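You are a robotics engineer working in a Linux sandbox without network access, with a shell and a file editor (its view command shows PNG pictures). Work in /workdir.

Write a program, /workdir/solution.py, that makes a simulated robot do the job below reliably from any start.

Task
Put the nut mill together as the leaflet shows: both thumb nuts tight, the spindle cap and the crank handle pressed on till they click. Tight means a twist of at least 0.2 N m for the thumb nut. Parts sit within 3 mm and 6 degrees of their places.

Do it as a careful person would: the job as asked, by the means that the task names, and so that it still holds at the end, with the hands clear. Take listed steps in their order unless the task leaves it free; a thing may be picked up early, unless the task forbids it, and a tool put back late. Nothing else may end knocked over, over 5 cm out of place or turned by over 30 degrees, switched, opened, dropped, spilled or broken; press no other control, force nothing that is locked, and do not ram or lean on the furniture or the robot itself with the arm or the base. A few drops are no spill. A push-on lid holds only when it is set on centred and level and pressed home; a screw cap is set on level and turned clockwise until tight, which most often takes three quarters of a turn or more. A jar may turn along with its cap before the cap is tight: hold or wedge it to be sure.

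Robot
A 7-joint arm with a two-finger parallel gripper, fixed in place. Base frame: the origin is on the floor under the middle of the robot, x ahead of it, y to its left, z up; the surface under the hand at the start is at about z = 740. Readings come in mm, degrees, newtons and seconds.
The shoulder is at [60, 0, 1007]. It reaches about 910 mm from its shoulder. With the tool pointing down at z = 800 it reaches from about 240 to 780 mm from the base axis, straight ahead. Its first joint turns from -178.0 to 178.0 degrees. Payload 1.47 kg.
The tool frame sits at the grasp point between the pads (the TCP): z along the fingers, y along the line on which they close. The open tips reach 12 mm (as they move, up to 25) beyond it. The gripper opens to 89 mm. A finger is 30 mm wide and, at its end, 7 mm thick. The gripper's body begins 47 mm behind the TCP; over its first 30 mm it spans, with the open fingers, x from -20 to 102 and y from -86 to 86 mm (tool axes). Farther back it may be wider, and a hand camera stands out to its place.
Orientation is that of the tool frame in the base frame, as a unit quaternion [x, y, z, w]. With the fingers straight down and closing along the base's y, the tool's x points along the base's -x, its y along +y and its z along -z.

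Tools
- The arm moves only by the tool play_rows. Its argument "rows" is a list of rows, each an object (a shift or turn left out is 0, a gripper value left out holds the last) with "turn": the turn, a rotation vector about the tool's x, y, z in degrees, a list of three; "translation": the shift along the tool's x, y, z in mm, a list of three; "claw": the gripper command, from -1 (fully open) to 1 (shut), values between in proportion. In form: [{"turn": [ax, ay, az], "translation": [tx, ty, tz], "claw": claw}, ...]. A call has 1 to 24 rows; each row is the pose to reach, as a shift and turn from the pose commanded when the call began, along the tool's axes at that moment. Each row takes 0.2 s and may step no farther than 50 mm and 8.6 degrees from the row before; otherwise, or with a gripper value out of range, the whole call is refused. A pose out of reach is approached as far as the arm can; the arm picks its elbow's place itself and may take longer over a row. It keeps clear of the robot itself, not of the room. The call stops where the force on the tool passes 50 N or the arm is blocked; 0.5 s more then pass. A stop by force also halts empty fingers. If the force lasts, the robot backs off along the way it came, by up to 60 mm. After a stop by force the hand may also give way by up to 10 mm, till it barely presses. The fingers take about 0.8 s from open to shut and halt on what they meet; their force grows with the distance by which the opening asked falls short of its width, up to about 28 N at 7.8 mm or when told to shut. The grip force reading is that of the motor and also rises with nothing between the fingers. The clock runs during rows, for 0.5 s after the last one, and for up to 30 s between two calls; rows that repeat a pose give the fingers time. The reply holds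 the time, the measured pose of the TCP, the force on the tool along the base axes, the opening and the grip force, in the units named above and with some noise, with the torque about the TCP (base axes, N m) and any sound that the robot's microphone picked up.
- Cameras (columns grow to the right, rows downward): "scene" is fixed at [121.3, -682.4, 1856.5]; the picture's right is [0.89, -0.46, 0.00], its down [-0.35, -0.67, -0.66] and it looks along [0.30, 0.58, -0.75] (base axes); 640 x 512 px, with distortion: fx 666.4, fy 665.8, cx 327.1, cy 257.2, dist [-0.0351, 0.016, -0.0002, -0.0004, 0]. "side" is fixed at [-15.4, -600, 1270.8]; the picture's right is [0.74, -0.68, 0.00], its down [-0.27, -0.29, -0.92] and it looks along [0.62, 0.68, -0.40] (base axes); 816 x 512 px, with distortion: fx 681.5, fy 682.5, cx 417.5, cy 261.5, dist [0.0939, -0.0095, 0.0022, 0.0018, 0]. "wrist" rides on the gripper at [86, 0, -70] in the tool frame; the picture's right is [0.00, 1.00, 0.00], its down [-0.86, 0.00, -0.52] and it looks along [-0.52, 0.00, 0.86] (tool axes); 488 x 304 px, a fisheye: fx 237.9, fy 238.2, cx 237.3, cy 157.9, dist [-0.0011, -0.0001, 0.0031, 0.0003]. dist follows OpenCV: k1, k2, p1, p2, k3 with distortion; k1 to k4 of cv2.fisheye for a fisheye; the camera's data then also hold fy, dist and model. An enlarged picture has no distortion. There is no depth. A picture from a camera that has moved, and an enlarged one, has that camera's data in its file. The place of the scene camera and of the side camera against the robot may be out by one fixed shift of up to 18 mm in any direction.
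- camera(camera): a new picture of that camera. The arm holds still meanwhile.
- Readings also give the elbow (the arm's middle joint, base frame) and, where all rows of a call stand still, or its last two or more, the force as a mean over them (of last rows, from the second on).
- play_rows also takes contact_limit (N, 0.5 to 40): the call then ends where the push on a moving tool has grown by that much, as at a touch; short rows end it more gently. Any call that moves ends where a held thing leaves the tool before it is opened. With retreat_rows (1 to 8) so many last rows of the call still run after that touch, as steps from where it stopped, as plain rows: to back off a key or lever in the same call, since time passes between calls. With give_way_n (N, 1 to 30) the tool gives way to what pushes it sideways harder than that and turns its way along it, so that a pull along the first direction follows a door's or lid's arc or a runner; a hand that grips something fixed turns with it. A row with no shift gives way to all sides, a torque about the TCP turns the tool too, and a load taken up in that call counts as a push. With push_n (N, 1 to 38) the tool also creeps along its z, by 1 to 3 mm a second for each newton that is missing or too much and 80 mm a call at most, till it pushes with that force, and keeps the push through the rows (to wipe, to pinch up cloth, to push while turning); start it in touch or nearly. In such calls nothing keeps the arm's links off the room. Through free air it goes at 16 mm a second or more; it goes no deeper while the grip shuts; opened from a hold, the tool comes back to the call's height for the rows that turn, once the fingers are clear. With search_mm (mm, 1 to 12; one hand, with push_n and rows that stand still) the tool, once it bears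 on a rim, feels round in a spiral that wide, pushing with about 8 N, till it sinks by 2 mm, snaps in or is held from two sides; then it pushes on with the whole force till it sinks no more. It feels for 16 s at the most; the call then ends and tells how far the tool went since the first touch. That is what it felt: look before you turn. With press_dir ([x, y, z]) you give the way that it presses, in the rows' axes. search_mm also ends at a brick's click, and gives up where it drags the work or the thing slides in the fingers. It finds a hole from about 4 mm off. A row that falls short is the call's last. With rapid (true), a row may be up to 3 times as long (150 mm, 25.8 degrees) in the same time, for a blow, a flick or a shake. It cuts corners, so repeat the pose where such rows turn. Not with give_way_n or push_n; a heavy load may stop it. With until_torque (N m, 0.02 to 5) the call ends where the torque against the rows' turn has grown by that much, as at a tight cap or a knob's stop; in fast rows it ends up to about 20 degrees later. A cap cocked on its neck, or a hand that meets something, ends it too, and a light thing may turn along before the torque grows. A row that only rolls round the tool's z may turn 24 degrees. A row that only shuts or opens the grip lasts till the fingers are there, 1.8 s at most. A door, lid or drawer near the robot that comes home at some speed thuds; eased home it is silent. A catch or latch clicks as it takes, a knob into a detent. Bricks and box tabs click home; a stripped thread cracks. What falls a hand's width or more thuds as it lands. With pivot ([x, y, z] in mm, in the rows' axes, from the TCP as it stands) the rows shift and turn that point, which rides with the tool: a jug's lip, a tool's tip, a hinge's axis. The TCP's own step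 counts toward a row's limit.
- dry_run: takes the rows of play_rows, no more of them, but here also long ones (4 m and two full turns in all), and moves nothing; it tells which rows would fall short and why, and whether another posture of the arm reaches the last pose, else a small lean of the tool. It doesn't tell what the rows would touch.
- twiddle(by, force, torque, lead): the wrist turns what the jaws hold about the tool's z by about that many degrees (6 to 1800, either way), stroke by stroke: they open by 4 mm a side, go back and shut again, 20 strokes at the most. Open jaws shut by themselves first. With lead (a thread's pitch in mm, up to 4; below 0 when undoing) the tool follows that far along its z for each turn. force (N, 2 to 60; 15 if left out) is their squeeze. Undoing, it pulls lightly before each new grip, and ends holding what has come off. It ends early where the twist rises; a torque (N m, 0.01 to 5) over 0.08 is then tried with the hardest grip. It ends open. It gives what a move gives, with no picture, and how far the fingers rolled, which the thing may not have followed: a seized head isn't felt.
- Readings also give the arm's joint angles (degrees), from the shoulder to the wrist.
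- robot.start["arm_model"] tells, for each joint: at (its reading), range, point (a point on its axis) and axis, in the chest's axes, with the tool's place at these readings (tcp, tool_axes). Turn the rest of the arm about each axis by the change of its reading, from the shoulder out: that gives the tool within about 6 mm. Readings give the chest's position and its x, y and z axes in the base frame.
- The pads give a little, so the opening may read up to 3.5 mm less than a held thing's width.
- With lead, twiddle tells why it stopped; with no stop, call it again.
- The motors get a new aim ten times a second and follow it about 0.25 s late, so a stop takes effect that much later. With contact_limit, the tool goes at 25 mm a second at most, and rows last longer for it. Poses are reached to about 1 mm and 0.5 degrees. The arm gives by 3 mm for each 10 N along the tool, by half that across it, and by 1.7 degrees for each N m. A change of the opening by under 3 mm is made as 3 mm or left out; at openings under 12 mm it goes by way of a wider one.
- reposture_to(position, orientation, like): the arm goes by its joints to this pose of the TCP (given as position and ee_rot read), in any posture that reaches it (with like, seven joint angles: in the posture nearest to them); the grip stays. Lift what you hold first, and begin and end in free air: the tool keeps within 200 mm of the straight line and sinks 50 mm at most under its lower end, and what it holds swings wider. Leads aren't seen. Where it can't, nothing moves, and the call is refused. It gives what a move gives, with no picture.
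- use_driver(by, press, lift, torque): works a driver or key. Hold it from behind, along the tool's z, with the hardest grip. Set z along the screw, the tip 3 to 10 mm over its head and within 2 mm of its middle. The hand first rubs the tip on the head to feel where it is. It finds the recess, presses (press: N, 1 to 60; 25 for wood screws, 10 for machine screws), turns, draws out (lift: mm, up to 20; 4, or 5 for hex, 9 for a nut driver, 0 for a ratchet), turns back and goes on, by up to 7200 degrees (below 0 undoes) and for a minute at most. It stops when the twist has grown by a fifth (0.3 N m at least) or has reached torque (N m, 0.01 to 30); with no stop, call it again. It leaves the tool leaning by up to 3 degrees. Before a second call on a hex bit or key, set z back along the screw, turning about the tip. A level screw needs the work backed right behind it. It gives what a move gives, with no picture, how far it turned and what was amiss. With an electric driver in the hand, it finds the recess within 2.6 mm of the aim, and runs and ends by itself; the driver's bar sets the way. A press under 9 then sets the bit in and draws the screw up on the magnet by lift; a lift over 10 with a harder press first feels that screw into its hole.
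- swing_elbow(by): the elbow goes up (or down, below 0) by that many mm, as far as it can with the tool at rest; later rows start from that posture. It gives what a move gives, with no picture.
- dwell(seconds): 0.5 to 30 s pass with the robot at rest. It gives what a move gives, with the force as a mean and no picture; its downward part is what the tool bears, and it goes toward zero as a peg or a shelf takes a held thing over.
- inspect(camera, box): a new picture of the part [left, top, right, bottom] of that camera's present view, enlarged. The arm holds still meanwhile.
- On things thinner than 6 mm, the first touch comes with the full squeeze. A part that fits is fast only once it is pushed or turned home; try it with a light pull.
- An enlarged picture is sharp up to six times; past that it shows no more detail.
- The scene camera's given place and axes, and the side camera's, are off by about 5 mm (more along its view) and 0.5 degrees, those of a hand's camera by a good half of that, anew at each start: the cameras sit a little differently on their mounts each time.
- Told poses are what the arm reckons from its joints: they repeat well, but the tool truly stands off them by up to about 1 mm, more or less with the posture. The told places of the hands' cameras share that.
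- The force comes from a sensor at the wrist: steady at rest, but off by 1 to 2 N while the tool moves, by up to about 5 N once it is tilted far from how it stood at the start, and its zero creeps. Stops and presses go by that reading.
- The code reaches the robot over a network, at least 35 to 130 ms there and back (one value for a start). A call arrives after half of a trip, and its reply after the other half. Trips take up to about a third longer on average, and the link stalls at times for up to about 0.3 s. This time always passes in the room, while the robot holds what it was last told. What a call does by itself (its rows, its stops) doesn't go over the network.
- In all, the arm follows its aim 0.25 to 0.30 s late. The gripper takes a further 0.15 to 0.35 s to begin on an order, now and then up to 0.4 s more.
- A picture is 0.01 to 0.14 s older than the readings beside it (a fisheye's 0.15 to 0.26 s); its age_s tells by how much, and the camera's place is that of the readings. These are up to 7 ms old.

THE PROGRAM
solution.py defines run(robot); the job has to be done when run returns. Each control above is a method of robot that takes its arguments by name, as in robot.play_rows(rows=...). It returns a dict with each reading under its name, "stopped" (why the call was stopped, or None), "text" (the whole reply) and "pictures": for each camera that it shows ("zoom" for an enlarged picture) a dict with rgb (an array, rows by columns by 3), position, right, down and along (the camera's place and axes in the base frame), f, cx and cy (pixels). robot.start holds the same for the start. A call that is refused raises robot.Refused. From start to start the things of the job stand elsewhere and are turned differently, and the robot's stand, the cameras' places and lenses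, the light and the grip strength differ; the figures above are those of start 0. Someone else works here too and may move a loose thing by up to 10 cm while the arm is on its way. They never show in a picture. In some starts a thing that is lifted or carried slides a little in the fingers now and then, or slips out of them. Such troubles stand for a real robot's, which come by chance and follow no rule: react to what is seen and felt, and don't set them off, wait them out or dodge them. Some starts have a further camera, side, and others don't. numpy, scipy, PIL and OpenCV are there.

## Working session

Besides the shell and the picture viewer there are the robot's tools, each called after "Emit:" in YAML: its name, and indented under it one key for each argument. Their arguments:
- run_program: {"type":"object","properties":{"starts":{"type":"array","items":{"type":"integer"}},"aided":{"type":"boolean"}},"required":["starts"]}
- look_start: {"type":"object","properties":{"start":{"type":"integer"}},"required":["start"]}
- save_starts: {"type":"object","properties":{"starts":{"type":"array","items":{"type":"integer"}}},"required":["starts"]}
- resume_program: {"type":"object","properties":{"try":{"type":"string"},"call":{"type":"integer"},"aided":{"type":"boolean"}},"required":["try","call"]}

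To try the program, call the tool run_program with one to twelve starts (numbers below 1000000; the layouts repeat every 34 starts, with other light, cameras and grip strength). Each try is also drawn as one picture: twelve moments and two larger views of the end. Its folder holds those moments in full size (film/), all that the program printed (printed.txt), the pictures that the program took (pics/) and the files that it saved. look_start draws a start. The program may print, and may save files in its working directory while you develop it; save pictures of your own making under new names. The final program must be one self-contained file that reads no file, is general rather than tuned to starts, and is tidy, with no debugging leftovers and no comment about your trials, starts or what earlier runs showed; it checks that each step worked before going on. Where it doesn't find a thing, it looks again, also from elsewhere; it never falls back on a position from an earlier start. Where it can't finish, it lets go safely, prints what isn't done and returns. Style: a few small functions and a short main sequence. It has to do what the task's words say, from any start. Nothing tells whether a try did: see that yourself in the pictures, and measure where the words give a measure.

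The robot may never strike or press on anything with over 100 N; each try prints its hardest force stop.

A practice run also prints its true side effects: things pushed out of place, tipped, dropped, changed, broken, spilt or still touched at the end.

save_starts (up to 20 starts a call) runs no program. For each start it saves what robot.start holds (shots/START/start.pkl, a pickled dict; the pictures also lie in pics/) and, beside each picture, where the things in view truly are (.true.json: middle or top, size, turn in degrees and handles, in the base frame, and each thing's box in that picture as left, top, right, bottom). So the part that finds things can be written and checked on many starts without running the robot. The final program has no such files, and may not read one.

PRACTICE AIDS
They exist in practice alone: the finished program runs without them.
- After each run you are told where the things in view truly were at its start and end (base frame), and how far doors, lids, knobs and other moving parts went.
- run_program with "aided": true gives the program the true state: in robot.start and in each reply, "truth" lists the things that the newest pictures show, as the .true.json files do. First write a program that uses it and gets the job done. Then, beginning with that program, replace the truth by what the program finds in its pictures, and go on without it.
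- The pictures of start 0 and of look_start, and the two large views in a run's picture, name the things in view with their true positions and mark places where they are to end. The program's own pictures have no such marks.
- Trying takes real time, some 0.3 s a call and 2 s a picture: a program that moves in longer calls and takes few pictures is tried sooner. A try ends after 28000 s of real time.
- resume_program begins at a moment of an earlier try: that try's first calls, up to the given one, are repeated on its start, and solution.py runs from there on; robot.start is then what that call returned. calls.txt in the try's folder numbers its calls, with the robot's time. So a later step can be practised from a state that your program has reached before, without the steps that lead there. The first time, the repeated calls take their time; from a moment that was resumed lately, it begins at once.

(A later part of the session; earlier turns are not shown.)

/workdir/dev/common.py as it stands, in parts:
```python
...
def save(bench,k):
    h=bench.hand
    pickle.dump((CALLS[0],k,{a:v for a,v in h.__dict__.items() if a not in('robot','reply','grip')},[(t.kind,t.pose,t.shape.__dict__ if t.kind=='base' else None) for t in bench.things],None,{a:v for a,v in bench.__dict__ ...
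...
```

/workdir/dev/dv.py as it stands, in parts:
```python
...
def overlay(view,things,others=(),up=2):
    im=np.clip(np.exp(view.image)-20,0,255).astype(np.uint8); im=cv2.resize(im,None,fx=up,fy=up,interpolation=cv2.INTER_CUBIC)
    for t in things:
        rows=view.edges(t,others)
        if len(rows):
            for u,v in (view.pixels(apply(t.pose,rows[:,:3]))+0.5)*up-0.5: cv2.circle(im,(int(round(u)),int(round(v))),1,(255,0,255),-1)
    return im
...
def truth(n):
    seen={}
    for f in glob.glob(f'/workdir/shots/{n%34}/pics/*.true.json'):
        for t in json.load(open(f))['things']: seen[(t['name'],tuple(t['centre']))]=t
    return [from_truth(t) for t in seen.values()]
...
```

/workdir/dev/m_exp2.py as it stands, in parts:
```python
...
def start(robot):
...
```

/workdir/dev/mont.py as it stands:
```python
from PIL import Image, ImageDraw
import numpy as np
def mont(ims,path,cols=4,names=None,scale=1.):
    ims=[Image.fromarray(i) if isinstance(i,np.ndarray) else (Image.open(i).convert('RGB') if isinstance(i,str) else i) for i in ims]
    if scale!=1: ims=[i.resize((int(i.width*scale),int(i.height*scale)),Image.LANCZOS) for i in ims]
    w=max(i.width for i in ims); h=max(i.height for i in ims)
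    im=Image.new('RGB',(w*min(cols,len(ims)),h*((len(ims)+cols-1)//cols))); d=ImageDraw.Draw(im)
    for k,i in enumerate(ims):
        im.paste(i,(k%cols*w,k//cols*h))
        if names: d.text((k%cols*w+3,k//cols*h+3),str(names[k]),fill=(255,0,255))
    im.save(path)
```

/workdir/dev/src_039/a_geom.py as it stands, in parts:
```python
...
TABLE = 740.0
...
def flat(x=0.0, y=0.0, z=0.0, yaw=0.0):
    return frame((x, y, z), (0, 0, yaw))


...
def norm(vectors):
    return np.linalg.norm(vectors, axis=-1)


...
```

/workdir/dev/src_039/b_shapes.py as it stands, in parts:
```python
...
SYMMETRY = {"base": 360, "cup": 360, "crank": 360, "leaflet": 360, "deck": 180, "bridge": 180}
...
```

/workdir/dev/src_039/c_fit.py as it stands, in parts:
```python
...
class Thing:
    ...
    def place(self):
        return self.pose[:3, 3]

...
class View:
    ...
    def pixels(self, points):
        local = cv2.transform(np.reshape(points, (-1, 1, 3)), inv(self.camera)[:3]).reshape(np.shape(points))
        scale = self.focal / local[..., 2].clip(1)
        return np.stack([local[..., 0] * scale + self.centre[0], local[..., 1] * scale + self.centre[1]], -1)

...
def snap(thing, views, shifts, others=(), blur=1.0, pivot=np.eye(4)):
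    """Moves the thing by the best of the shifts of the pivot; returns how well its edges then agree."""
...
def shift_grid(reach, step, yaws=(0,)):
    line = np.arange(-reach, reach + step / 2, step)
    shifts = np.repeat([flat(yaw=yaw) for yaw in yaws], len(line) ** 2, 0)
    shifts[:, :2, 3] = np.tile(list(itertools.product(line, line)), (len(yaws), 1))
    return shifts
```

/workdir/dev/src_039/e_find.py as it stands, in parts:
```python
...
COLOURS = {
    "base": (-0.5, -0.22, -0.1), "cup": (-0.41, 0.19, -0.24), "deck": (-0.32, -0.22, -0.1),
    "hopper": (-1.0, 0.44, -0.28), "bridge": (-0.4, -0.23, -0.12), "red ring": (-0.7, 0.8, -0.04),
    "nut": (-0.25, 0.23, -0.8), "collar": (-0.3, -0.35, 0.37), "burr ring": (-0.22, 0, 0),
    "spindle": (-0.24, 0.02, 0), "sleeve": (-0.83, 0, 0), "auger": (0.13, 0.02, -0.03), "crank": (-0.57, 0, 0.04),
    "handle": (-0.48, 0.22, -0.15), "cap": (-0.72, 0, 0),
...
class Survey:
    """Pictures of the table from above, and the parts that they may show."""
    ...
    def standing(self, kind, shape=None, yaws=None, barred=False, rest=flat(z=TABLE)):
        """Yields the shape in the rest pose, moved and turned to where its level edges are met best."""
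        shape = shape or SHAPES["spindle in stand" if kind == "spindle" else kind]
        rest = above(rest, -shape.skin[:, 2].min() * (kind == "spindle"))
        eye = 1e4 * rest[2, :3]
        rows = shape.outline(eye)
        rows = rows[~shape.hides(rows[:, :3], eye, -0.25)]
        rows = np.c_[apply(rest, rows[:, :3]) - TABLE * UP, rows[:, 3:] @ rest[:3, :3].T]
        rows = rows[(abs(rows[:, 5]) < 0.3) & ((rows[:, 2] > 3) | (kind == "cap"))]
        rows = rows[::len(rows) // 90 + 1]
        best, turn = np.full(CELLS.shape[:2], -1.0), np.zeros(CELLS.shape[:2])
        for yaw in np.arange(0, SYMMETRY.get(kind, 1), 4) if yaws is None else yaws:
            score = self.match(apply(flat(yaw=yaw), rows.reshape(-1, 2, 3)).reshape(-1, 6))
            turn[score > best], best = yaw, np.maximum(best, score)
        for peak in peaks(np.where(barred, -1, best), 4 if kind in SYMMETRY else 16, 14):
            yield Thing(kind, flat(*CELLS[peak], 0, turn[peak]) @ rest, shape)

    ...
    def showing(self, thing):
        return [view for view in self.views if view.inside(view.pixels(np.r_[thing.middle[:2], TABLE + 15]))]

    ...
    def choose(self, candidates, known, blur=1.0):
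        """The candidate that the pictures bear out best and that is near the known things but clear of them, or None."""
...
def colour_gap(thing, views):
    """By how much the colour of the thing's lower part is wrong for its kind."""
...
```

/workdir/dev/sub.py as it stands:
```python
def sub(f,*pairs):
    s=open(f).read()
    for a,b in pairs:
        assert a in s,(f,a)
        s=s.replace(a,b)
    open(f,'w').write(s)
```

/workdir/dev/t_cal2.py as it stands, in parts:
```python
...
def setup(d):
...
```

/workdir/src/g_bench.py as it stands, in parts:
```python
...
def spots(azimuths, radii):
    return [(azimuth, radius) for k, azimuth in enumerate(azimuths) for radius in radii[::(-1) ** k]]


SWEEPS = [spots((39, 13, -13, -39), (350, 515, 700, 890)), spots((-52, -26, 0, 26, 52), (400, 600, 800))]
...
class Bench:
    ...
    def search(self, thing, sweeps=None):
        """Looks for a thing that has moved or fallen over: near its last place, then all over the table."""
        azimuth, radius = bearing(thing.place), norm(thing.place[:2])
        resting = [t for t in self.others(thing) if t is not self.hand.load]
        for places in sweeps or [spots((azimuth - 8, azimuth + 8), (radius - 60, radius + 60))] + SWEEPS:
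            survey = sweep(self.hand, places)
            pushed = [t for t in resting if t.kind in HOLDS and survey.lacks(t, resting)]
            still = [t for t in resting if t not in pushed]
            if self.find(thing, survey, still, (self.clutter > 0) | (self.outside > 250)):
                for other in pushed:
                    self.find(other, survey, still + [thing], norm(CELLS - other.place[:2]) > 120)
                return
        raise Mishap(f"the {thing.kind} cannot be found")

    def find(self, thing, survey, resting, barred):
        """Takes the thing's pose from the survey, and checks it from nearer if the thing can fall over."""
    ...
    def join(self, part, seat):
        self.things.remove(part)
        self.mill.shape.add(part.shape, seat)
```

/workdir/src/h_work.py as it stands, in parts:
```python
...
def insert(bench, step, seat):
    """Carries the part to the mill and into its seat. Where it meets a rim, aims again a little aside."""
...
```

```bash
cd /workdir; cat src/h_work.py; cat src/z_main.py
```

```text
# ---------------------------------------------------------------- handling parts

CRUISE, BRIDGE_TOP, BROAD = 285.0, 154.0, ("deck", "bridge")
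DROOP = frame((0, 0, 0.6), (0, 3.6, 0))


def at_height(tool, height):
    return raised(tool, TABLE + height - tool[2, 3])


def approach(bench, part, grip, opening):
    """Comes down on the part, measuring it on the way."""
    hand = bench.hand
    bench.failed.append(part.pose @ grip.tool)
    hand.swing(at_height(part.pose @ grip.tool, CRUISE), opening)
    clear = part.skin[:, 2].max() - apply(part.pose @ grip.tool, (0, 0, tip_reach(grip.width)))[2]
    require(bench.sight(part, 8), f"the {part.kind} is not at its place")
    hand.line(raised(part.pose @ grip.tool, clear + 25))
    require(bench.sight(part, 4), f"the {part.kind} has moved")
    hand.line(raised(part.pose @ grip.tool, clear + 10))
    require(not hand.meets(part.pose @ grip.tool, 4, 6), f"something is in the way of the {part.kind}")
    require(bench.sight(part, 3), f"the {part.kind} has moved")


def take(bench, part, grip):
    approach(bench, part, grip, open_for(grip.width))
    bench.hand.grasp(part, grip)
    bench.failed.pop()
    if part.shape is SHAPES["spindle in stand"]:
        part.shape = SHAPES["spindle"]
        bench.things.append(Thing("stand", above(part.pose, -IN_STAND)))


def carry_over(bench, pose):
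    """Carries the load over that pose, higher than the mill."""
    hand = bench.hand
    body = np.r_[apply(hand.held, hand.load.shape.skin), gripper_shape(round(hand.opening)).skin]
    height = bench.mill.shape.top + 40 - min((body @ tool[2, :3]).min() for tool in (hand.aim, hand.bring(pose)))
    hand.rise(height)
    hand.swing(at_height(hand.bring(pose), height))
    bench.sight_load()


def set_down(bench, place):
    hand = bench.hand
    carry_over(bench, place)
    hand.line(raised(hand.bring(place), 30))
    bench.sight_load()
    if not hand.meets(hand.bring(above(place, 12)), 4, 5):
        hand.meets(hand.bring(above(place, -1.5)), 1, 4)
    part = hand.load
    hand.release()
    part.pose = place


def drag(bench, part, grip):
    hand = bench.hand
    log("drag", part.kind, float(grip.cost), polar(part.pose @ grip.tool), polar(grip.goal @ grip.tool))  # dev
    take(bench, part, grip)
    hand.feel(above(hand.bring(grip.goal), 1), 3, 35 if part is bench.mill else 6)
    hand.line(hand.pose)
    hand.release()
    part.pose = flat(*part.place[:2], TABLE, yaw_of(part.pose))
    hand.rise(CRUISE)
    if not bench.sight(part, 8):
        bench.search(part)


def rake(bench, part, grip):
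    log("rake", part.kind, float(grip.cost), polar(part.pose @ grip.tool), polar(grip.goal @ grip.tool))  # dev
    approach(bench, part, grip, 0)
    bench.hand.wipe(grip.goal[:3, 3] - part.place, 5 if part.lying else 14)
    bench.hand.rise(CRUISE)
    bench.hand.untwist(bench.hand.aim)
    bench.search(part)


def settle(bench):
    """Slides the base a little, if the hand cannot work all around it where it stands."""
    mill = bench.mill
    for _ in range(3):
        slides = bench.room(mill).slides(mill, (24, 36, 48) if shortfall(mill) > -5 else ())
        better = [slide for slide in slides if shortfall(slide[0]) < shortfall(mill) - 8]
        try:
            if grip := plan_drag(mill, sorted(better, key=lambda slide: shortfall(slide[0]))):
                drag(bench, mill, grip)
            return
        except Mishap as mishap:
            recover(bench, mishap)
            bench.search(mill)


def make_room(bench, part, seats, room):
    """Moves a part that no grip can take straight to its seat."""
    grip = plan_righting(part, seats, room)
    if not grip and part.lying:
        grip = plan_move(part, part.pose, room, lambda moved: plan_righting(moved, seats, room))
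    if grip:
        log("regrip", part.kind, float(grip.cost), polar(part.pose @ grip.tool), polar(grip.goal @ grip.tool))  # dev
        take(bench, part, grip)
        set_down(bench, grip.goal)
        bench.hand.rise(CRUISE)
        if part.lying and part.kind != "cup":  # it may have rolled
            bench.search(part)
    elif grip := plan_slide(part, seats, room):
        (drag if grip.width else rake)(bench, part, grip)
    require(grip, f"the {part.kind} cannot be gripped where it is")


def preview(bench, step, grip):
    """Measures the mill from where the hand is going to hold a part so broad that it hides the mill."""
    tool = above(grip.goal @ grip.tool, step.entry + 22)
    bench.hand.swing(at_height(tool, CRUISE), 89)
    bench.hand.line(tool)
    bench.sight(bench.mill, 8)
    bench.hand.rise(CRUISE)


def line_up(bench, step, seat):
    """Holds the part over its seat and measures both; returns the pose that the part is to take."""
    hand, mill = bench.hand, bench.mill
    hand.line(hand.bring(mill.pose @ seat @ flat(z=step.entry + (36 if step.guide else 22))))
    require(bench.sight(mill, 8), "the mill has moved")
    goal = mill.pose @ seat
    tip = step.guide and Thing(step.guide, goal @ flat(z=step.entry))
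    if tip and bench.sight(tip, 2 if step.guide == "stud tip" else 3, [hand.load]):
        goal[:3, 3] = apply(tip.pose, (0, 0, -step.entry))
    bench.sight_load()
    return goal


def lower(hand, step, goal):
    """Lowers the part until it is stopped or at its seat; tells whether it has gone in."""
    end = step.short or -1.5
    hand.line(hand.bring(goal @ flat(z=step.entry + 12)))
    for height, pace, limit in ((step.entry - 6, 1.2, 4), (end + 7, 4, 8), (end, 1, 6)):
        tool = hand.bring(goal @ flat(z=max(height, end)))
        if tool[2, 3] < hand.pose[2, 3] - 1 and hand.meets(tool, pace, limit):
            break
    log("   lowered to", float(height_over(goal, hand.load)))  # dev
    return height_over(goal, hand.load) < step.short + step.play


def insert(bench, step, seat):
    """Carries the part to the mill and into its seat. Where it meets a rim, aims again a little aside."""
    hand, mill = bench.hand, bench.mill
    foreseen = mill.pose @ seat
    carry_over(bench, foreseen)
    if not bench.sight(mill, 8):
        bench.search(mill)
        carry_over(bench, mill.pose @ seat)
    for k, aside in enumerate(((0, 0, 0), (0, 0, 0), (0.9, 0, 0), (-0.9, 0, 0), (0, 0.9, 0), (0, -0.9, 0))):
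        goal = frame(hand.aim[:3, :3] @ aside) @ line_up(bench, step, seat)
        if k == 0 and step.kind in BROAD and norm((goal - foreseen)[:3, 3]) < 4:
            log("   foreseen", (inv(foreseen) @ goal)[:3, 3], float(yaw_of(inv(foreseen) @ goal)))  # dev
            goal = foreseen
        if lower(hand, step, goal):
            return
        hand.feel(frame((step.entry + 10 - height_over(goal, hand.load)) * goal[:3, 2]) @ hand.aim, 4, 20)
    raise Mishap(f"the {step.kind} does not go in")


def slide_back(bench):
    """Lets the cup go and shuts the fingers again where its wall belongs, which pushes it there."""
    hand = bench.hand
    hand.release()
    require(not hand.meets(bench.mill.pose @ STEPS[0].seat @ hand.grip.tool, 2, 6), "the cup is askew")
    hand.follow([hand.aim], 0)
    log("   cup home", hand.opening, hand.force)  # dev
    require(abs(hand.opening - hand.grip.width) < 3, "the cup is not in the fingers")


def tighten(bench):
    """Screws the nut tight. One that lies on the bridge and still spins freely is upside down, and comes off again."""
    hand, nut = bench.hand, bench.hand.load
    gap = height_over(bench.mill.pose, nut) - BRIDGE_TOP
    for _ in range(2 if gap < 3 else 5):
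        if stopped := hand.twiddle(by=1800, force=15, torque=0.3, lead=1.25):
            break
    if gap < 3 and not stopped and (grip := plan_move(nut, flat(z=TABLE), bench.room(nut), bool)):
        hand.rise(CRUISE)
        take(bench, nut, grip)
        set_down(bench, grip.goal)
        nut.pose = nut.upended
    require("twist" in str(stopped), "the nut does not get tight")


def press(bench):
    hand = bench.hand
    free = hand.force
    for _ in range(12):
        if not hand.clicked and norm(hand.force - free) < 30:
            hand.feel(frame(-3 * hand.load.pose[:3, 2]) @ hand.aim, 1, 20)
    log("   pressed", (inv(bench.mill.pose) @ hand.load.pose)[:3, 3], hand.clicked, hand.force)  # dev
    hand.line(hand.pose)
    require(hand.clicked, f"the {hand.load.kind} does not click")


def press_and_align(bench):
    """Presses the handle on, and by it turns the crank into line with the bridge."""
    hand, mill = bench.hand, bench.mill
    press(bench)
    off = bearing(apply(inv(mill.pose), hand.load.place))
    log("   crank off", float(off))  # dev
    if abs(off) > 2:
        turns = np.linspace(0, -off, int(abs(off) / 3) + 2)
        hand.travel([mill.pose @ flat(yaw=turn) @ inv(mill.pose) @ hand.aim for turn in turns])


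# ---------------------------------------------------------------- the job

# A step: the part's seat on the base; how high over it the part meets the mill; the tip that it goes over; how high
# the hand has to let go; how much higher the part may stop and still be in; and what is done with it then.
Step = collections.namedtuple("Step", "kind seat entry guide short play finish", defaults=(None, 0, 2.5, None))
STEPS = [
    Step("cup", flat(z=12), 54, finish=slide_back),
    Step("deck", flat(z=66), 104),
    Step("burr ring", flat(z=72), 15),
    Step("spindle", flat(z=68), 32),
    Step("auger", flat(z=102), 98, "spindle tip", short=11),
    Step("sleeve", flat(-STUD, 0, 72), 98, "stud tip"),
    Step("sleeve", flat(STUD, 0, 72), 98, "stud tip"),
    Step("hopper", flat(z=87), 113, short=11),
    Step("bridge", flat(z=146), 54),
    Step("nut", flat(-STUD, 0, BRIDGE_TOP), 16, "stud tip", play=12, finish=tighten),
    Step("nut", flat(STUD, 0, BRIDGE_TOP), 16, "stud tip", play=12, finish=tighten),
    Step("collar", flat(z=BRIDGE_TOP), 46, "spindle tip"),
    Step("red ring", flat(z=166), 34, "spindle tip"),
    Step("crank", flat(z=177), 23, "spindle tip"),
    Step("cap", flat(z=194), 6, "spindle tip", play=5, finish=press),
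    Step("handle", flat(z=177) @ DROOP @ flat(PIN, 0, 7), 26, "pin tip", play=12, finish=press_and_align),
]


def resting(step):
    """Where the part lies once it is let go: the crank hangs a little on the spindle."""
    return step.seat @ DROOP if step.kind == "crank" else step.seat


def mount(bench, step, part):
    """Takes the part from where it is to its seat, fastens it and lets go."""
    hand, mill = bench.hand, bench.mill
    seat = flat(y=-5) @ step.seat if step.kind == "cup" else step.seat
    if step.kind == "handle":
        seat = flat(yaw=bench.crank_turn(flat(z=177) @ DROOP)) @ seat
    for _ in range(5):
        bench.relax_arm()
        seats = turns_of(step.kind, mill.pose @ seat @ flat(z=step.short))
        room = bench.room(part, step.entry + 36 - step.short)
        grips = top_grips(HOLDS["nut"], (0,)) if step.kind == "nut" else None
        if grip := (step.kind == "spindle" or not part.lying) and plan_grip(part, seats, room, grips):
            break
        make_room(bench, part, seats, room)
    require(grip, f"the {step.kind} cannot be gripped where it is")
    log("plan", step.kind, float(grip.cost), polar(part.pose @ grip.tool), polar(grip.goal @ grip.tool))  # dev
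    seat = inv(mill.pose) @ grip.goal @ flat(z=-step.short)
    if step.kind in BROAD:
        preview(bench, step, grip)
    take(bench, part, grip)
    if not (bench.over_mill(part) and height_over(mill.pose @ seat, part) < step.play):
        insert(bench, step, seat)
    if step.finish:
        step.finish(bench)
    hand.release()
    hand.line(above(hand.aim, 25), 8)


def back_off(bench):
    """Puts down what the hand holds and takes the hand out of the way."""
    hand = bench.hand
    with contextlib.suppress(Mishap):
        if hand.load and norm(hand.load.place - hand.taken_from[:3, 3]) > 5:
            set_down(bench, hand.taken_from)
    hand.release()
    hand.rise(CRUISE)


def recover(bench, mishap):
    log("MISHAP", mishap, bool(bench.hand.load), "hand at", (inv(bench.mill.pose) @ bench.hand.pose)[:3, 3])  # dev
    print(f"{mishap}; looking again")
    back_off(bench)


def fit(bench, step):
    """Fits one part and sees that it sits. After a mishap, finds the part again and starts over."""
    part = bench.part(step.kind)
    for _ in range(12):
        try:
            mount(bench, step, part)
            fastened = True
        except Mishap as mishap:
            recover(bench, mishap)
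            fastened = not step.finish
        height = bench.locate(part, resting(step), step.entry + 6)
        if fastened and height < 2.5:
            bench.hand.rise(CRUISE)
            return bench.join(part, step.seat)
    raise Mishap(f"the {step.kind} could not be fitted")


def run(robot):
    hand, bench, todo = Hand(robot), None, list(STEPS)
    try:
        bench = Bench(hand)
        settle(bench)
        while todo:
            fit(bench, todo[0])
            todo.pop(0)
        print("The mill is put together.")
    except Mishap as mishap:
        print(f"Stopping: {mishap}. Not fitted: {', '.join(step.kind for step in todo)}.")
        with contextlib.suppress(Mishap):
            back_off(bench) if bench else hand.rise(CRUISE)
```

```bash
cd /workdir; cat dev/common.py dev/m_full.py; cat src/c_fit.py; cat dev/t_cal2.py
```

```text
import pickle, json, os
from PIL import Image
np.set_printoptions(precision=2, suppress=True, linewidth=200)
NAMES={'nut mill base':'base','meal cup':'cup','mill deck':'deck','burr ring':'burr ring','burr spindle':'spindle','feed auger':'auger','copper hopper':'hopper','spacer sleeve':'sleeve','mill bridge':'bridge','blue thrust collar':'collar','red setting ring':'red ring','mill crank':'crank','thumb nut':'nut','spindle cap':'cap','handle':'handle'}
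def from_truth(t):
    k=NAMES[t['name']]; off={'cup':(0,11,0),'crank':(-32.75,0,0)}.get(k,(0,0,0))
    return Thing(k,flat(t['centre'][0],t['centre'][1],t['foot_top_z'][0],t['yaw'])@frame(off))
CALLS=[0]
class Counted:
    def __init__(s,r): s.r=r; s.start=r.start; s.Refused=r.Refused
    def __getattr__(s,n):
        def f(**k):
            out=getattr(s.r,n)(**k); CALLS[0]+=1; return out
        return f
def shot(view,things,others,name):
    im=np.clip(np.exp(view.image)-20,0,255).astype(np.uint8).copy()
    for t in things:
        rows=view.edges(t,others)
        for u,v in view.pixels(apply(t.pose,rows[:,:3])) if len(rows) else (): im[int(round(v)),int(round(u))]=(255,0,255)
    Image.fromarray(im).save('o%03d_%s.png'%(CALLS[0],name.replace(' ','_')))
def extra(h): return [l for l in h.reply['text'].split('\n') if l.split(':')[0] not in('truth','stops so far','t','position','ee_rot','contact_force','mean force','torque','gripper_width','gripper_force','joint angles','elbow','chest position','chest axes') and not l.startswith('joints allow') and 'changed by as much as was asked' not in l]
def log(*a):
    with open('log.txt','a') as f: print('[%d]'%CALLS[0],*[('%.2f'%x if isinstance(x,float) else x) for x in a],file=f)
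    if a[0] in ('DONE','FAILED'): print(*a)
def versus(h,t,scene=False):
    tr=h.robot.camera(camera='scene').get('truth',[]) if scene and AIDED[0] else h.reply.get('truth',[])
    k=t.kind
    c=[x for x in tr if NAMES.get(x['name'])==k]
    if not c: return ''
    x=min(c,key=lambda x:norm(np.array(x['centre'])-t.place)); p=from_truth(x)
    if scene:
        b=[from_truth(y) for y in tr if y['name']=='nut mill base']
        return 'TRUE %s tilt %s yaw %s'%((inv(b[0].pose)@p.pose)[:3,3].round(1) if b else x['centre'],x['tilt'],wrap(x['yaw']-yaw_of(b[0].pose)).round() if b else '')
    return 'err %s t%s'%(((t.middle-x['centre']) if t.lying else (t.place-p.place)).round(1),x['tilt'])
AIDED=[False]
def save(bench,k):
    h=bench.hand
    pickle.dump((CALLS[0],k,{a:v for a,v in h.__dict__.items() if a not in('robot','reply','grip')},[(t.kind,t.pose,t.shape.__dict__ if t.kind=='base' else None) for t in bench.things],None,{a:v for a,v in bench.__dict__.items() if a not in ('hand','things','mill','area','stand')}),open('state%02d.pkl'%k,'wb')); log('=== step',k,'t',h.reply['t'])
def restore(robot,f):
    if isinstance(f,list): f=min(f,key=lambda x:norm(pickle.load(open(x,'rb'))[2]['pose'][:3,3]-robot.start['position']))
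    CALLS[0],k,d,ts,pts,rest=pickle.load(open(f,'rb')); h=Hand.__new__(Hand); h.__dict__.update(d); h.robot=robot; h.reply=robot.start; h.load=None; old=h.pose; h.read(robot.start); h.aim=h.aim if norm(old-h.pose).max()<1 else h.pose
    b=Bench.__new__(Bench); b.failed=[]; b.__dict__.update(rest); b.hand=h; b.things=[]
    for kind,p,sd in ts:
        t=Thing(kind,p)
        if sd:
            t.shape=base_shape(); b.mill=t; h.clicked=False
            for s in STEPS[:k]: t.shape.add(SHAPES[s.kind],s.seat)
        if kind=='spindle' and k<=3 and not any(x[0]=='stand' for x in ts): t.shape=SHAPES['spindle in stand']
        b.things.append(t)
    return b,k

MEAS=[]; FINDS=[]
def note(b,t,before,score,others):
    h=b.hand
    MEAS.append(dict(shot=len(SHOTS)-1,call=CALLS[0],kind=t.kind,before=before,after=t.pose.copy(),score=score,others=[(o.kind,o.pose.copy()) for o in others],load=h.load is t,pads=getattr(h,'pads',None),truth=h.reply.get('truth'),step=STEP[0],mount=h.mount.copy()))
STEP=[0]
RESUME=None
def run(robot):
    AIDED[0]='truth' in robot.start
    robot=Counted(robot)
    try:
        bench,first=restore(robot,RESUME) if RESUME else (Bench(Hand(robot)),0)
        if first==0: save(bench,99); settle(bench)
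        for k in range(first,len(STEPS)):
            STEP[0]=k; save(bench,k); fit(bench,STEPS[k])
        log('DONE')
    except Mishap as m: log('FAILED',m)
    finally: pickle.dump((SHOTS,MEAS),open('meas.pkl','wb')); pickle.dump(FINDS,open('finds.pkl','wb'))
# ---------------------------------------------------------------- measuring in pictures

class Thing:
    def __init__(self, kind, pose, shape=None):
        self.kind, self.pose, self.shape = kind, pose, shape or SHAPES[kind]

    @property
    def place(self):
        return self.pose[:3, 3]

    @property
    def skin(self):
        return apply(self.pose, self.shape.skin)

    @property
    def middle(self):
        return (self.skin.min(0) + self.skin.max(0)) / 2

    @property
    def lying(self):
        return tilt_of(self.pose) > 45

    @property
    def oriented(self):
        """Whether it matters how the thing is turned on the table."""
        return abs(self.pose[2, 2]) < 0.7 or self.kind in SYMMETRY

    @property
    def upended(self):
        """The pose in which its two ends have changed places."""
        return self.pose @ frame(self.shape.top * UP, (180, 0, 0))

    @property
    def level(self):
        """A level frame at the thing's middle, relative to the thing."""
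        return inv(self.pose) @ flat(*self.middle)


def camera_pose(picture):
    pose = np.eye(4)
    axes = np.array([picture["right"], picture["down"], picture["along"]]).T
    pose[:3, :3] = Rotation.from_matrix(axes).as_matrix()
    pose[:3, 3] = picture["position"]
    return pose


def edge_field(image, blur):
    """Edge direction as a doubled angle, of length near 1 on any clear edge."""
    gx, gy = (cv2.Sobel(image, -1, *order, scale=1 / 8) for order in ((1, 0), (0, 1)))
    xx, yy, xy = (cv2.transform(product, np.ones((1, 3))) for product in (gx * gx, gy * gy, gx * gy))
    field = np.dstack([xx - yy, 2 * xy]) / (xx + yy + 0.035 ** 2)[..., None]
    return cv2.GaussianBlur(field, (0, 0), blur)


def sample(image, pixels):
    grid = pixels.reshape(len(pixels), -1, 2).astype(np.float32)
    values = cv2.remap(image, grid, None, cv2.INTER_LINEAR, borderMode=cv2.BORDER_REPLICATE)
    return values.reshape(*pixels.shape[:-1], -1)


class View:
    """An enlarged wrist picture. mount is the camera's pose on the tool, shared by all views."""

    def __init__(self, picture, tool, mount, opening):
        self.tool, self.mount, self.fingers = tool, mount, gripper_shape(round(opening), False)
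        self.focal, self.centre = picture["f"], np.array([picture["cx"], picture["cy"]])
        self.image = cv2.GaussianBlur(np.log(picture["rgb"].astype(np.float32) + 20), (0, 0), 0.75)

    @property
    def camera(self):
        return self.tool @ self.mount

    def pixels(self, points):
        local = cv2.transform(np.reshape(points, (-1, 1, 3)), inv(self.camera)[:3]).reshape(np.shape(points))
        scale = self.focal / local[..., 2].clip(1)
        return np.stack([local[..., 0] * scale + self.centre[0], local[..., 1] * scale + self.centre[1]], -1)

    def scale(self, point):
        """Pixels per mm at that point."""
        return self.focal / max(apply(inv(self.camera), point)[2], 1)

    def inside(self, pixels):
        u, v = pixels[..., 0], pixels[..., 1]
        return (u > 3) & (v > 3) & (u < self.image.shape[1] - 4) & (v < self.image.shape[0] - 4)

    def sees(self, points, others=()):
        seen = self.inside(self.pixels(points))
        for shape, pose in [(self.fingers, self.tool)] + [(t.shape, t.pose) for t in others]:
            back = inv(pose)
            seen[seen] = ~shape.hides(apply(back, points[seen]), apply(back, self.camera[:3, 3]), 1.0)
        return seen

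    def edges(self, thing, others=()):
        """The thing's visible edge points and tangents, in its own frame."""
        eye = apply(inv(thing.pose), self.camera[:3, 3])
        rows = thing.shape.outline(eye)
        tags = np.array(thing.shape.tags + thing.shape.cone_tags + [None], object)[:-1]  # dev
        keep = ~thing.shape.hides(rows[:, :3], eye, -0.25)
        if thing.lying and thing.kind in ("spindle", "hopper", "handle", "cap"):  # from the side, only flanks and ends show
            keep &= (abs(rows[:, 5]) > 0.3) | (rows[:, 2] < 7.5) | (rows[:, 2] > thing.shape.top - 2)
        keep &= self.sees(apply(thing.pose, rows[:, :3]), [t for t in others if t is not thing])
        self.tags = tags[keep]  # dev
        return rows[keep]

    def normals(self, pose, rows):
        pixels = self.pixels(apply(pose, rows[:, :3]))
        along = self.pixels(apply(pose, rows[:, :3] + 0.1 * rows[:, 3:])) - pixels
        return pixels, along[:, ::-1] * (1, -1) / (norm(along)[:, None] + 1e-9)

    def gaps(self, pixels, normals, reach):
        """Signed distance along each normal to the best picture edge within reach, and its weight."""
        steps = np.arange(-np.ceil(reach) - 1.5, np.ceil(reach) + 2, 0.5)
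        line = pixels[:, None] + steps[:, None] * normals[:, None]
        along = (normals[:, ::-1] * (1, -1))[:, None]
        profile = sum(sample(self.image, line + k * along) for k in (-1.5, 0, 1.5)) / 3
        slope = norm(profile[:, 2:] - profile[:, :-2])
        left, mid, right = slope[:, :-2], slope[:, 1:-1], slope[:, 2:]
        offsets = steps[2:-2] + 0.25 * (left - right) / np.minimum(left + right - 2 * mid, -1e-9)
        worth = (mid >= left) * (mid > right) * mid ** 2 / (mid ** 2 + 0.03 ** 2)
        pick = np.arange(len(pixels)), (worth * mid ** 0.3 * np.exp(-(steps[2:-2] / reach) ** 2)).argmax(1)
        return offsets[pick] * (worth[pick] > 0), worth[pick]


def twist_rows(points, directions):
    """How a shift and turn (degrees) of the points moves them along the directions."""
    return np.c_[directions, np.radians(np.cross(points, directions))]


ON_TABLE = (30, 30, 1e-3, 1e-4, 1e-4, 30)


def refine(things, views, others=(), slack=ON_TABLE, reaches=(2, 1.2, 0.8, 0.5, 0.4), calibrate=False, pivot=np.eye(4)):
    """Fits the things' poses, and if asked the camera mount, to the picture edges.

    slack is how far each shift and turn of the pivot is expected to be off. Returns the share of edge points met."""
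    spread = np.r_[(5, 5, 5, 1, 1, 1) if calibrate else [1e-5] * 6, np.tile(slack, len(things))]
    total = np.zeros(len(spread))
    for reach in reaches:
        matrix, vector, met, seen = np.diag(spread ** -2.0), -total * spread ** -2.0, 0, 0
        for view, (k, thing) in itertools.product(views, enumerate(things)):
            rows = view.edges(thing, others)
            if len(rows) < 8:
                continue
            pixels, normals = view.normals(thing.pose, rows)
            width = max(reach * view.scale(thing.place), 1.5)
            gaps, worth = view.gaps(pixels, normals, width)
            into = inv(view.camera) @ thing.pose
            local = apply(into, rows[:, :3])
            pull = np.c_[normals, -(normals * local[:, :2]).sum(1) / local[:, 2]] * view.focal / local[:, 2:]
            slopes = np.zeros((len(rows), len(spread)))
            slopes[:, :6] = -twist_rows(local, pull)
            slopes[:, 6 * k + 6:6 * k + 12] = twist_rows(apply(inv(pivot), rows[:, :3]), pull @ (into @ pivot)[:3, :3])
            weight = worth / (1 + (2 * gaps / width) ** 2) / width ** 2
            matrix += slopes.T @ (slopes * weight[:, None])
            vector += slopes.T @ (gaps * weight)
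            met, seen = met + (worth * (abs(gaps) < width)).sum(), seen + len(rows)
        step = np.linalg.solve(matrix, vector)
        total += step
        views[0].mount[:] = views[0].mount @ frame(step[:3], step[3:6])
        for thing, change in zip(things, step[6:].reshape(-1, 6)):
            thing.pose = thing.pose @ pivot @ frame(change[:3], change[3:]) @ inv(pivot)
    return met / max(seen, 30)


def snap(thing, views, shifts, others=(), blur=1.0, pivot=np.eye(4)):
    """Moves the thing by the best of the shifts of the pivot; returns how well its edges then agree."""
    score, count, shifts = np.zeros(len(shifts)), 0, pivot @ shifts @ inv(pivot)
    for view in views:
        rows = view.edges(thing, others)
        rows = rows[::len(rows) // 250 + 1]
        if len(rows) < 8:
            continue
        poses = thing.pose @ shifts
        pixels = view.pixels(rows[:, :3] @ poses[:, :3, :3].transpose(0, 2, 1) + poses[:, None, :3, 3])
        left, top = np.clip(pixels.min((0, 1)) - 12, 0, np.subtract(view.image.shape[1::-1], 24)).astype(int)
        right, bottom = np.maximum(pixels.max((0, 1)) + 12, 24).astype(int)
        shrink = np.clip(1.2 / (blur * view.scale(thing.place)), 0.1, 1)
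        small = cv2.resize(view.image[top:bottom, left:right], None, fx=shrink, fy=shrink, interpolation=cv2.INTER_AREA)
        found = sample(edge_field(cv2.GaussianBlur(small, (0, 0), 0.75 - shrink / 2), 0.8), (pixels - (left, top) + 0.5) * shrink - 0.5)
        nx, ny = view.normals(thing.pose, rows)[1].T
        score += found[..., 0] @ (nx * nx - ny * ny) + found[..., 1] @ (2 * nx * ny)
        count += len(rows)
    if count:
        thing.pose = thing.pose @ shifts[score.argmax()]
    return score.max() / max(count, 30 * len(views), 30)


def lifts(heights):
    return np.array([flat(z=z) for z in heights])


def shift_grid(reach, step, yaws=(0,)):
    line = np.arange(-reach, reach + step / 2, step)
    shifts = np.repeat([flat(yaw=yaw) for yaw in yaws], len(line) ** 2, 0)
    shifts[:, :2, 3] = np.tile(list(itertools.product(line, line)), (len(yaws), 1))
    return shifts


from dv import *
import time
R=(3,3,2,2,1.2,1.2,.8,.5,.5)
def setup(d):
    view,M=load3(d); S,_=pickle.load(open(d+'/meas.pkl','rb'))
    zs=sorted(glob.glob(d+'/pics/*zoom.png')); pj=json.load(open(zs[0][:-3]+'json'))
    told=inv(S[0][0])@camera_pose(pj); mount=told.copy()
    f=d+'/state99.pkl'; T,_,_=scene(d,0) if False else (None,0,0)
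    _,k,hd,ts,pts,rest=pickle.load(open(f,'rb'))
    T=[Thing('base',p,base_shape()) if sd else Thing(kind,p,SHAPES['spindle in stand'] if kind=='spindle' else None) for kind,p,sd in ts]
    V=[view(k) for k in range(36)]
    for v in V: v.mount=mount
    return view,M,told,mount,V,T
def fmt(m,ref): x=inv(ref)@m; return '%s%s'%((m[:3,3]-ref[:3,3]).round(1),turn_of(x).round(2))
if __name__=='__main__':
  for d in sys.argv[1:]:
    view,M,told,mount,V,T=setup(d); sv=Survey(V[:32]); around=V[32:]
    b=Thing('base',T[0].pose@flat(1,1),base_shape())
    m1=calibrate(b,around,sv); first=mount.copy(); ms=[]
    for it in range(3): ms.append(refine([b],around+sv.showing(b),reaches=R,calibrate=True))
    conv=mount.copy(); T[0].pose=b.pose
    parts=[t for t in T if t.kind!='leaflet']
    refine(parts,sv.views,T,reaches=(2,1.5,1,.7))
    refine(parts,V,T,reaches=(1.5,1,.7,.5),calibrate=True); joint=mount.copy()
    print(d[5:].replace('_start',' '),'%.2f %.2f'%(m1,ms[-1]),'told',fmt(told,conv),'first',fmt(first,conv),'got',fmt(M[0]['mount'],conv),'joint',fmt(joint,conv),flush=True)
```

```bash
cd /workdir; cat > dev/t_cap1.py <<'EOF'
from t_cal2 import *
d='runs/039_start227'
view,M,told,mount,V,T=setup(d)
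mount[:]=M[0]['mount']
sv=Survey(V[:32])
known=[t for t in T if t.kind!='cap']
def log(*a): print(*a)
import dv; dv.log=log
c=list(sv.standing('cap'))
print([t.place[:2].round().tolist() for t in c])
t=Thing('cap',flat(690,-252,TABLE))
vs=sv.showing(t); print(len(vs))
print(snap(t,vs,shift_grid(4,1),known,1.0,t.level),t.place,colour_gap(t,vs))
ims=[]
for v in vs:
    im=overlay(v,[t],known,1); u,w=v.pixels(t.middle).astype(int); im=cv2.copyMakeBorder(im,60,60,60,60,0)[w:w+120,u:u+120]; ims.append(cv2.resize(im,None,fx=3,fy=3))
Image.fromarray(np.hstack(ims)).save('/tmp/a.png')
EOF
python3 dev/t_cap1.py
```

```text
[[552.0, -100.0], [702.0, 658.0], [708.0, 260.0], [530.0, 660.0], [572.0, 176.0], [596.0, 108.0], [374.0, -50.0], [554.0, 360.0], [574.0, 656.0], [612.0, 420.0], [476.0, -206.0], [544.0, 440.0], [546.0, 480.0], [546.0, 536.0], [610.0, 362.0], [614.0, 528.0]]
7
0.5662382582823345 [ 691. -252.  740.] 0.0
```

```bash
cd /workdir; cat > dev/t_rank.py <<'EOF'
from t_cal2 import *
import re,os,dv
cv2.setNumThreads(1)
D={}
for d in sorted(glob.glob('runs/03[4-9]_start*')):
    if os.path.exists(d+'/state99.pkl') and os.path.exists(d+'/meas.pkl') and len(glob.glob(d+'/pics/*zoom.png'))>40: D[int(re.search(r'start(\d+)',d).group(1))%34]=d
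part=int(sys.argv[1])
if part==0: print('missing',sorted(set(range(34))-set(D)))
op=dv.peaks
def pk(chart,count,apart): return op(chart,48 if count==16 else count*2,apart)
dv.peaks=pk
for n in sorted(D)[part::2]:
    d=D[n]; t0=time.time()
    try: view,M,told,mount,V,T=setup(d)
    except Exception as e: print(n,d,'ERR',e); continue
    mount[:]=M[0]['mount']; sv=Survey(V[:32]); known=[t for t in T if t.kind in('base','leaflet')]; TR=truth(n); out=[]
    for kind in list(COLOURS)[1:]:
        for _ in range(2 if kind in('nut','sleeve') else 1):
            c=list(sv.standing(kind)); b=sv.choose(c,known)
            if not b: out.append(kind+':NONE'); continue
            k=[i for i,x in enumerate(c) if x is b][0]
            tr=[x for x in TR if x.kind==kind]; err=min((norm(x.place[:2]-b.place[:2]) for x in tr),default=-1)
            if k>=(2 if kind in SYMMETRY else 7) or err>8: out.append('%s:%d%s'%(kind,k,' ERR%.0f'%err if err>8 else ''))
            known.append(b)
    print(n,d[5:],*out,'%.0fs'%(time.time()-t0),flush=True)
EOF
(OMP_NUM_THREADS=1 timeout 560 python3 dev/t_rank.py 0 > /tmp/r0.txt 2>&1 &  OMP_NUM_THREADS=1 timeout 560 python3 dev/t_rank.py 1 > /tmp/r1.txt 2>&1; wait); cat /tmp/r0.txt /tmp/r1.txt
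```

```text
missing [33]
0 037_start204 36s
2 037_start206 35s
4 037_start208 35s
6 037_start210 40s
8 037_start212 32s
10 037_start214 34s
12 039_start216 32s
14 038_start218 39s
16 038_start220 cap:8 36s
18 038_start222 35s
20 038_start224 34s
22 038_start226 33s
24 039_start228 31s
26 039_start230 cap:7 36s
28 039_start232 32s
30 039_start234 29s
1 037_start205 36s
3 037_start207 34s
5 037_start209 39s
7 037_start211 37s
9 037_start213 41s
11 038_start215 38s
13 038_start217 cap:7 34s
15 038_start219 39s
17 039_start221 38s
19 038_start223 32s
21 038_start225 37s
23 039_start227 cap:18 32s
25 039_start229 32s
27 039_start231 cap:7 35s
29 039_start233 30s
```

```bash
cd /workdir; grep -n "failed" src/*.py; cat src/f_plan.py | sed -n 1,140p
```

```text
src/f_plan.py:121:    poses at which a grip has failed; and how high a part has to be lifted over its goal."""
src/f_plan.py:123:    def __init__(self, things, outside, clutter, failed=(), headroom=0):
src/f_plan.py:124:        self.things, self.outside, self.clutter, self.failed, self.headroom = things, outside, clutter, failed, headroom
src/f_plan.py:151:        repeats = sum(norm((tool - old)[:3, 3]) < 15 and norm(turn_of(inv(old) @ tool)) < 25 for old in self.failed)
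src/f_plan.py:164:        return Room(self.things + [part], self.outside, self.clutter, self.failed)
src/f_plan.py:178:                yield way[-1], Room(passing, self.outside, self.clutter, self.failed)
src/g_bench.py:72:        self.hand, self.failed = hand, []
src/g_bench.py:97:        return Room(self.others(part), self.outside, self.clutter, self.failed, headroom)
src/h_work.py:14:    bench.failed.append(part.pose @ grip.tool)
src/h_work.py:28:    bench.failed.pop()
# ---------------------------------------------------------------- choosing grips

# A hold: the part's width there, how far up the part the finger tips end, its place on it, the step between headings.
Hold = collections.namedtuple("Hold", "width low x y turn", defaults=(0, 0, 15))
HOLDS = {
    "cup": [Hold(4, 36.5, 0, -44, 180), Hold(4, 30, 0, 44, 180)], "deck": [Hold(54, 8)], "burr ring": [Hold(44, 17)],
    "spindle": [Hold(10, 104)], "auger": [Hold(20, 17)], "sleeve": [Hold(19, 52)], "hopper": [Hold(76, 40)],
    "bridge": [Hold(28, 1.5, 0, 0, 180)], "nut": [Hold(27, 2)], "collar": [Hold(24, 2)],
    "red ring": [Hold(36, 1.5)], "crank": [Hold(21, 2, turn=180), Hold(13, 1.5, 32, 0, 180), Hold(21, 8)],
    "cap": [Hold(22, 2)], "handle": [Hold(27, 12)],
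}
DRAG_HOLDS = {"bridge": [Hold(28, 1.5, x, 0, 180) for x in (-48, 48, -56, 56)], "base": [Hold(11, 40, 0, 52, 180)]}
RAKE_SPOTS = {"deck": list(itertools.product((-48, 48), (-42, 42), [6])), "bridge": [(-58, 0, 8), (58, 0, 8)]}
Grip = collections.namedtuple("Grip", "cost width tool goal")
LEANS = (0, 8, 15, 22, 30, 38, 46, 54)
SHOULDER, FOREARM = np.array([60.0, 0.0, 1007.0]), 70


def top_grips(holds, leans=LEANS, base=np.eye(4)):
    """Yields a handicap, a width and tool poses on the part. A leaning finger holds it near its lower corner."""
    for (rank, hold), lean in itertools.product(enumerate(holds), leans):
        inset = min(9, 25 * np.sin(np.radians(lean)))
        place = hold.x, hold.y, hold.low + (15 - inset) * np.sin(np.radians(lean))
        yield 3 * rank ** 0.5 + lean / 4, hold.width, [
            base @ hand_pose(place, heading, lean) @ frame((inset, 0, -tip_reach(hold.width)))
            for heading in range(0, 360, hold.turn)]


def across(width, *heights):
    return [(width, frame((0, 0, z))) for z in heights]


def endwise(length, x=0):
    return [(length, frame((x, 0, length / 2), (90, 0, 0)))]


# Where a fallen part can be pinched: its width there, and a frame whose y is the line on which the fingers close.
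PINCHES = {
    "cup": [(80, flat(0, -20, 24, 90))] + [(48, frame((x, -36, 24), (90, 0, 0))) for x in (-30, 30)],
    "burr ring": across(44, 15) + endwise(28), "spindle": across(10, 62, 80, 104), "auger": across(20, 17) + endwise(32),
    "sleeve": across(19, 45, 62, 25) + endwise(74), "hopper": across(76, 44) + across(52, 9),
    "nut": across(27, 8, 5) + endwise(14), "collar": across(24, 7) + endwise(12), "red ring": across(36, 6) + endwise(11),
    "crank": endwise(6.5, 32) + [(8, frame((PIN, 0, 21), (0, 0, 90)))] + endwise(15.5),
    "cap": across(22, 7.5) + endwise(18), "handle": across(27, 20) + endwise(43),
}


def side_grips(part, rest):
    """Like top_grips, for a fallen part that is to be put into the rest pose. It may be let go a little above that."""
    poses = part.pose, rest
    for (rank, (width, pinch)), pitch, flip in itertools.product(enumerate(PINCHES[part.kind]), range(5, 360, 10), (0, 180)):
        turned, options = pinch @ frame(turn=(0, pitch, 0)) @ flat(yaw=flip), []
        if all(tilt_of(pose @ turned) > 121 and abs((pose @ turned)[2, 1]) < 0.1 for pose in poses):
            for depth, aside in itertools.product((10, 7, 4.5, 2.5), np.linspace(-10, 10, 9)):
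                tool = turned @ frame((aside, 0, depth - tip_reach(width)))
                now, then = (apply(pose @ tool, [(x, 0, tip_reach(width)) for x in (-15, 15)])[:, 2].min() - TABLE for pose in poses)
                if now > 1.2 and then > -8:
                    options.append((rank - depth / 3 + aside ** 2 / 40 + max(0, 1 - then) / 3 + 3.4, tool))
        for handicap, tool in sorted(options, key=lambda option: option[0]):
            if straddles(part.shape, tool, width, poses):
                yield handicap + (180 - tilt_of(part.pose @ tool)) / 20, width, [tool]
                break


def straddles(shape, tool, width, poses):
    """Whether the open fingers can come down over the shape in those poses, and shut without meeting it elsewhere."""
    local = apply(inv(tool), shape.skin)
    passing = np.concatenate([local - rise * (pose @ tool)[2, :3] for pose in poses for rise in (0, 12, 25, 45)])
    return gripper_shape(width + 2).distance(local).min() > 0 and gripper_shape(open_for(width)).distance(passing).min() > 2


def open_for(width):
    return int(np.clip(width + 12, 20, 89))


def wrist_of(tool):
    flange = tool[:3, 3] - 247 * tool[:3, 2]
    outward = np.r_[flange[:2] - SHOULDER[:2], 0]
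    outward -= tool[:3, 2] * (outward @ tool[:3, 2])
    return flange - 76 * outward / norm(outward)


def stretch(tool):
    """By how many mm the pose lies beyond the arm's easy reach."""
    return norm(wrist_of(tool) - SHOULDER) - 640


def crowding(tool):
    """By how many mm the pose lies too near the arm's column."""
    return 185 - norm(wrist_of(tool)[:2])


def shortfall(mill):
    """By how many mm the upright hand misses the cup's front wall or a nut's place over a stud."""
    tools = [mill.pose @ hand_pose(place, 0) for place in ((0, -49, 74), (-STUD, 0, 240), (STUD, 0, 240))]
    return max(max(stretch(tool), crowding(tool)) for tool in tools)


def forearm(tool):
    wrist = wrist_of(tool)
    elbow = (wrist + SHOULDER) / 2 + UP * np.sqrt(max(322 ** 2 - norm(wrist - SHOULDER) ** 2 / 4, 0))
    return np.linspace(wrist, elbow, 8)


def raised(tool, rise):
    """The pose lifted, and moved in or out to where the arm reaches it."""
    lifted = above(tool, rise)
    for excess, way in ((stretch, -2), (lambda pose: crowding(pose) - 10, 2)):
        while excess(lifted) > 0:
            lifted = frame(apply(flat(yaw=bearing(tool[:3, 3])), (way, 0, 0))) @ lifted
    return lifted


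def worth_of(free, places):
    """How easy it is to get at a part that has so much free room at these places."""
    return np.minimum(free, 40) + free / 50 - 0.2 * np.maximum(abs(norm(places) - 550) - 120, 0)


class Room:
    """The known things; for each cell how far it is outside the work area and whether it is cluttered; the tool
    poses at which a grip has failed; and how high a part has to be lifted over its goal."""

    def __init__(self, things, outside, clutter, failed=(), headroom=0):
        self.things, self.outside, self.clutter, self.failed, self.headroom = things, outside, clutter, failed, headroom
        self.skin = np.concatenate([thing.skin for thing in things])

    def clearance(self, tool, opening):
        """The least room between the arm and the obstacles on its way down to the pose."""
        hand, near = gripper_shape(opening), self.skin[norm(self.skin[:, :2] - tool[:2, 3]) < 260]
        room = min(30, norm(self.skin[:, None] - forearm(tool)).min() - FOREARM)
        for pose in (raised(tool, rise) for rise in (0, 12, 25, 45, 70, 100, 140)):
            local = apply(inv(pose), near)
            room = hand.distance(local[(abs(local - (25, 0, 0)) < (115, 125, 260)).all(1) & (local[:, 2] < 55)]).min(initial=room)
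            for sheet in (thing for thing in self.things if thing.kind == "leaflet"):
                room = min(room, sheet.shape.distance(apply(inv(sheet.pose) @ pose, hand.skin)).min() - 4)
            if room < 1:
                break
        return room

    def cost(self, tool, opening, headroom=0):
```

```bash
cd /workdir; cat > dev/t_edit.py <<'EOF'
import sys; sys.path.insert(0,'dev')
from sub import sub
sub('src/e_find.py',("4 if kind in SYMMETRY else 16, 14)","6 if kind in SYMMETRY else 44, 14)"))
sub('src/g_bench.py',
("""        for places in sweeps or [spots((azimuth - 8, azimuth + 8), (radius - 60, radius + 60))] + SWEEPS:
""","""        misled = len(self.failed) % 4 == 3  # when grips keep failing, something else may have been taken for the thing
        near = [] if misled else [spots((azimuth - 8, azimuth + 8), (radius - 60, radius + 60))]
        barred = (self.outside > 250) | (self.clutter > 0) & (not misled)
        for places in sweeps or near + SWEEPS:
"""),
("if self.find(thing, survey, still, (self.clutter > 0) | (self.outside > 250)):","if self.find(thing, survey, still, barred):"),
("""        self.things.remove(part)
""","""        self.things.remove(part)
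        self.failed.clear()
"""))
EOF
python3 dev/t_edit.py; sed -i "s#^RESUME=.*#RESUME='/workdir/runs/039_start227/state14.pkl'#" dev/m_full.py; bash dev/build.sh dev/common.py dev/m_full.py && bash dev/lint.sh; grep -n "=== step 14" runs/039_start227/log.txt; sed -n '470,476p' runs/039_start227/calls.txt | cut -c1-150; head -3 runs/039_start227/calls.txt | cut -c1-200
```

```text
undefined: set()
373:[474] === step 14 t 1078.80
470 1073.2 s play_rows
471 1074.5 s play_rows
472 1076.3 s play_rows
473 1076.3 s inspect
474 1078.8 s play_rows
475 1082.4 s play_rows
476 1082.5 s inspect
1 2.2 s play_rows
2 6.2 s reposture_to
3 7.6 s play_rows
```

Emit:
resume_program:
  try: "039_start227"
  call: 474

```text
start 227: the program ran to its end; ended at 1291 s after 171 calls; force stops 0; side effects: none; picture: runs/040_start227/film.png
truly, at the start (base frame, mm): nut mill base middle [415.0, 104.0, 825.0], turned -57.0 degrees; meal cup middle [572.0, 278.0, 764.0], turned -81.0 degrees; mill deck middle [706.0, 259.0, 750.0], turned -92.0 degrees; burr ring middle [608.0, -7.0, 754.0], turned 84.0 degrees; burr spindle middle [771.0, 85.0, 813.0], turned -80.0 degrees; feed auger middle [750.0, -202.0, 756.0], turned -24.0 degrees; copper hopper middle [661.0, -174.0, 766.0], turned -93.0 degrees; spacer sleeve middle [771.0, -29.0, 777.0], turned -74.0 degrees; spacer sleeve middle [791.0, 13.0, 777.0], turned -115.0 degrees; mill bridge middle [672.0, -28.0, 744.0], turned -89.0 degrees; blue thrust collar middle [552.0, -100.0, 746.0], turned 118.0 degrees; red setting ring middle [470.0, -203.0, 745.0], turned 165.0 degrees; mill crank middle [384.0, -81.0, 756.0], turned -70.0 degrees; thumb nut middle [571.0, 175.0, 747.0], turned -121.0 degrees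; thumb nut middle [596.0, 108.0, 747.0], turned 41.0 degrees; spindle cap middle [690.0, -252.0, 749.0], turned 66.0 degrees
truly, at the end (base frame, mm): nut mill base middle [415.0, 104.0, 825.0], turned -57.0 degrees; meal cup middle [405.0, 98.0, 776.0], turned -57.0 degrees; mill deck middle [415.0, 104.0, 816.0], turned -57.0 degrees; burr ring middle [415.0, 104.0, 826.0], turned 72.0 degrees; burr spindle middle [415.0, 104.0, 874.0], turned -58.0 degrees; feed auger middle [415.0, 105.0, 857.0], turned -7.0 degrees; copper hopper middle [415.0, 105.0, 853.0], turned -91.0 degrees; spacer sleeve middle [387.0, 146.0, 849.0], turned -161.0 degrees; spacer sleeve middle [443.0, 63.0, 849.0], turned 174.0 degrees; mill bridge middle [415.0, 105.0, 890.0], turned -56.0 degrees; blue thrust collar middle [415.0, 104.0, 900.0], turned 138.0 degrees; red setting ring middle [416.0, 104.0, 912.0], turned 155.0 degrees; mill crank middle [433.0, 76.0, 932.0], turned -58.0 degrees; thumb nut middle [387.0, 146.0, 901.0], turned 136.0 degrees; thumb nut middle [442.0, 62.0, 901.0], turned -59.0 degrees; spindle cap middle [415.0, 104.0, 943.0], turned 103.0 degrees
the cap is not at its place; looking again
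the cap is not at its place; looking again
the cap is not at its place; looking again
DONE
```

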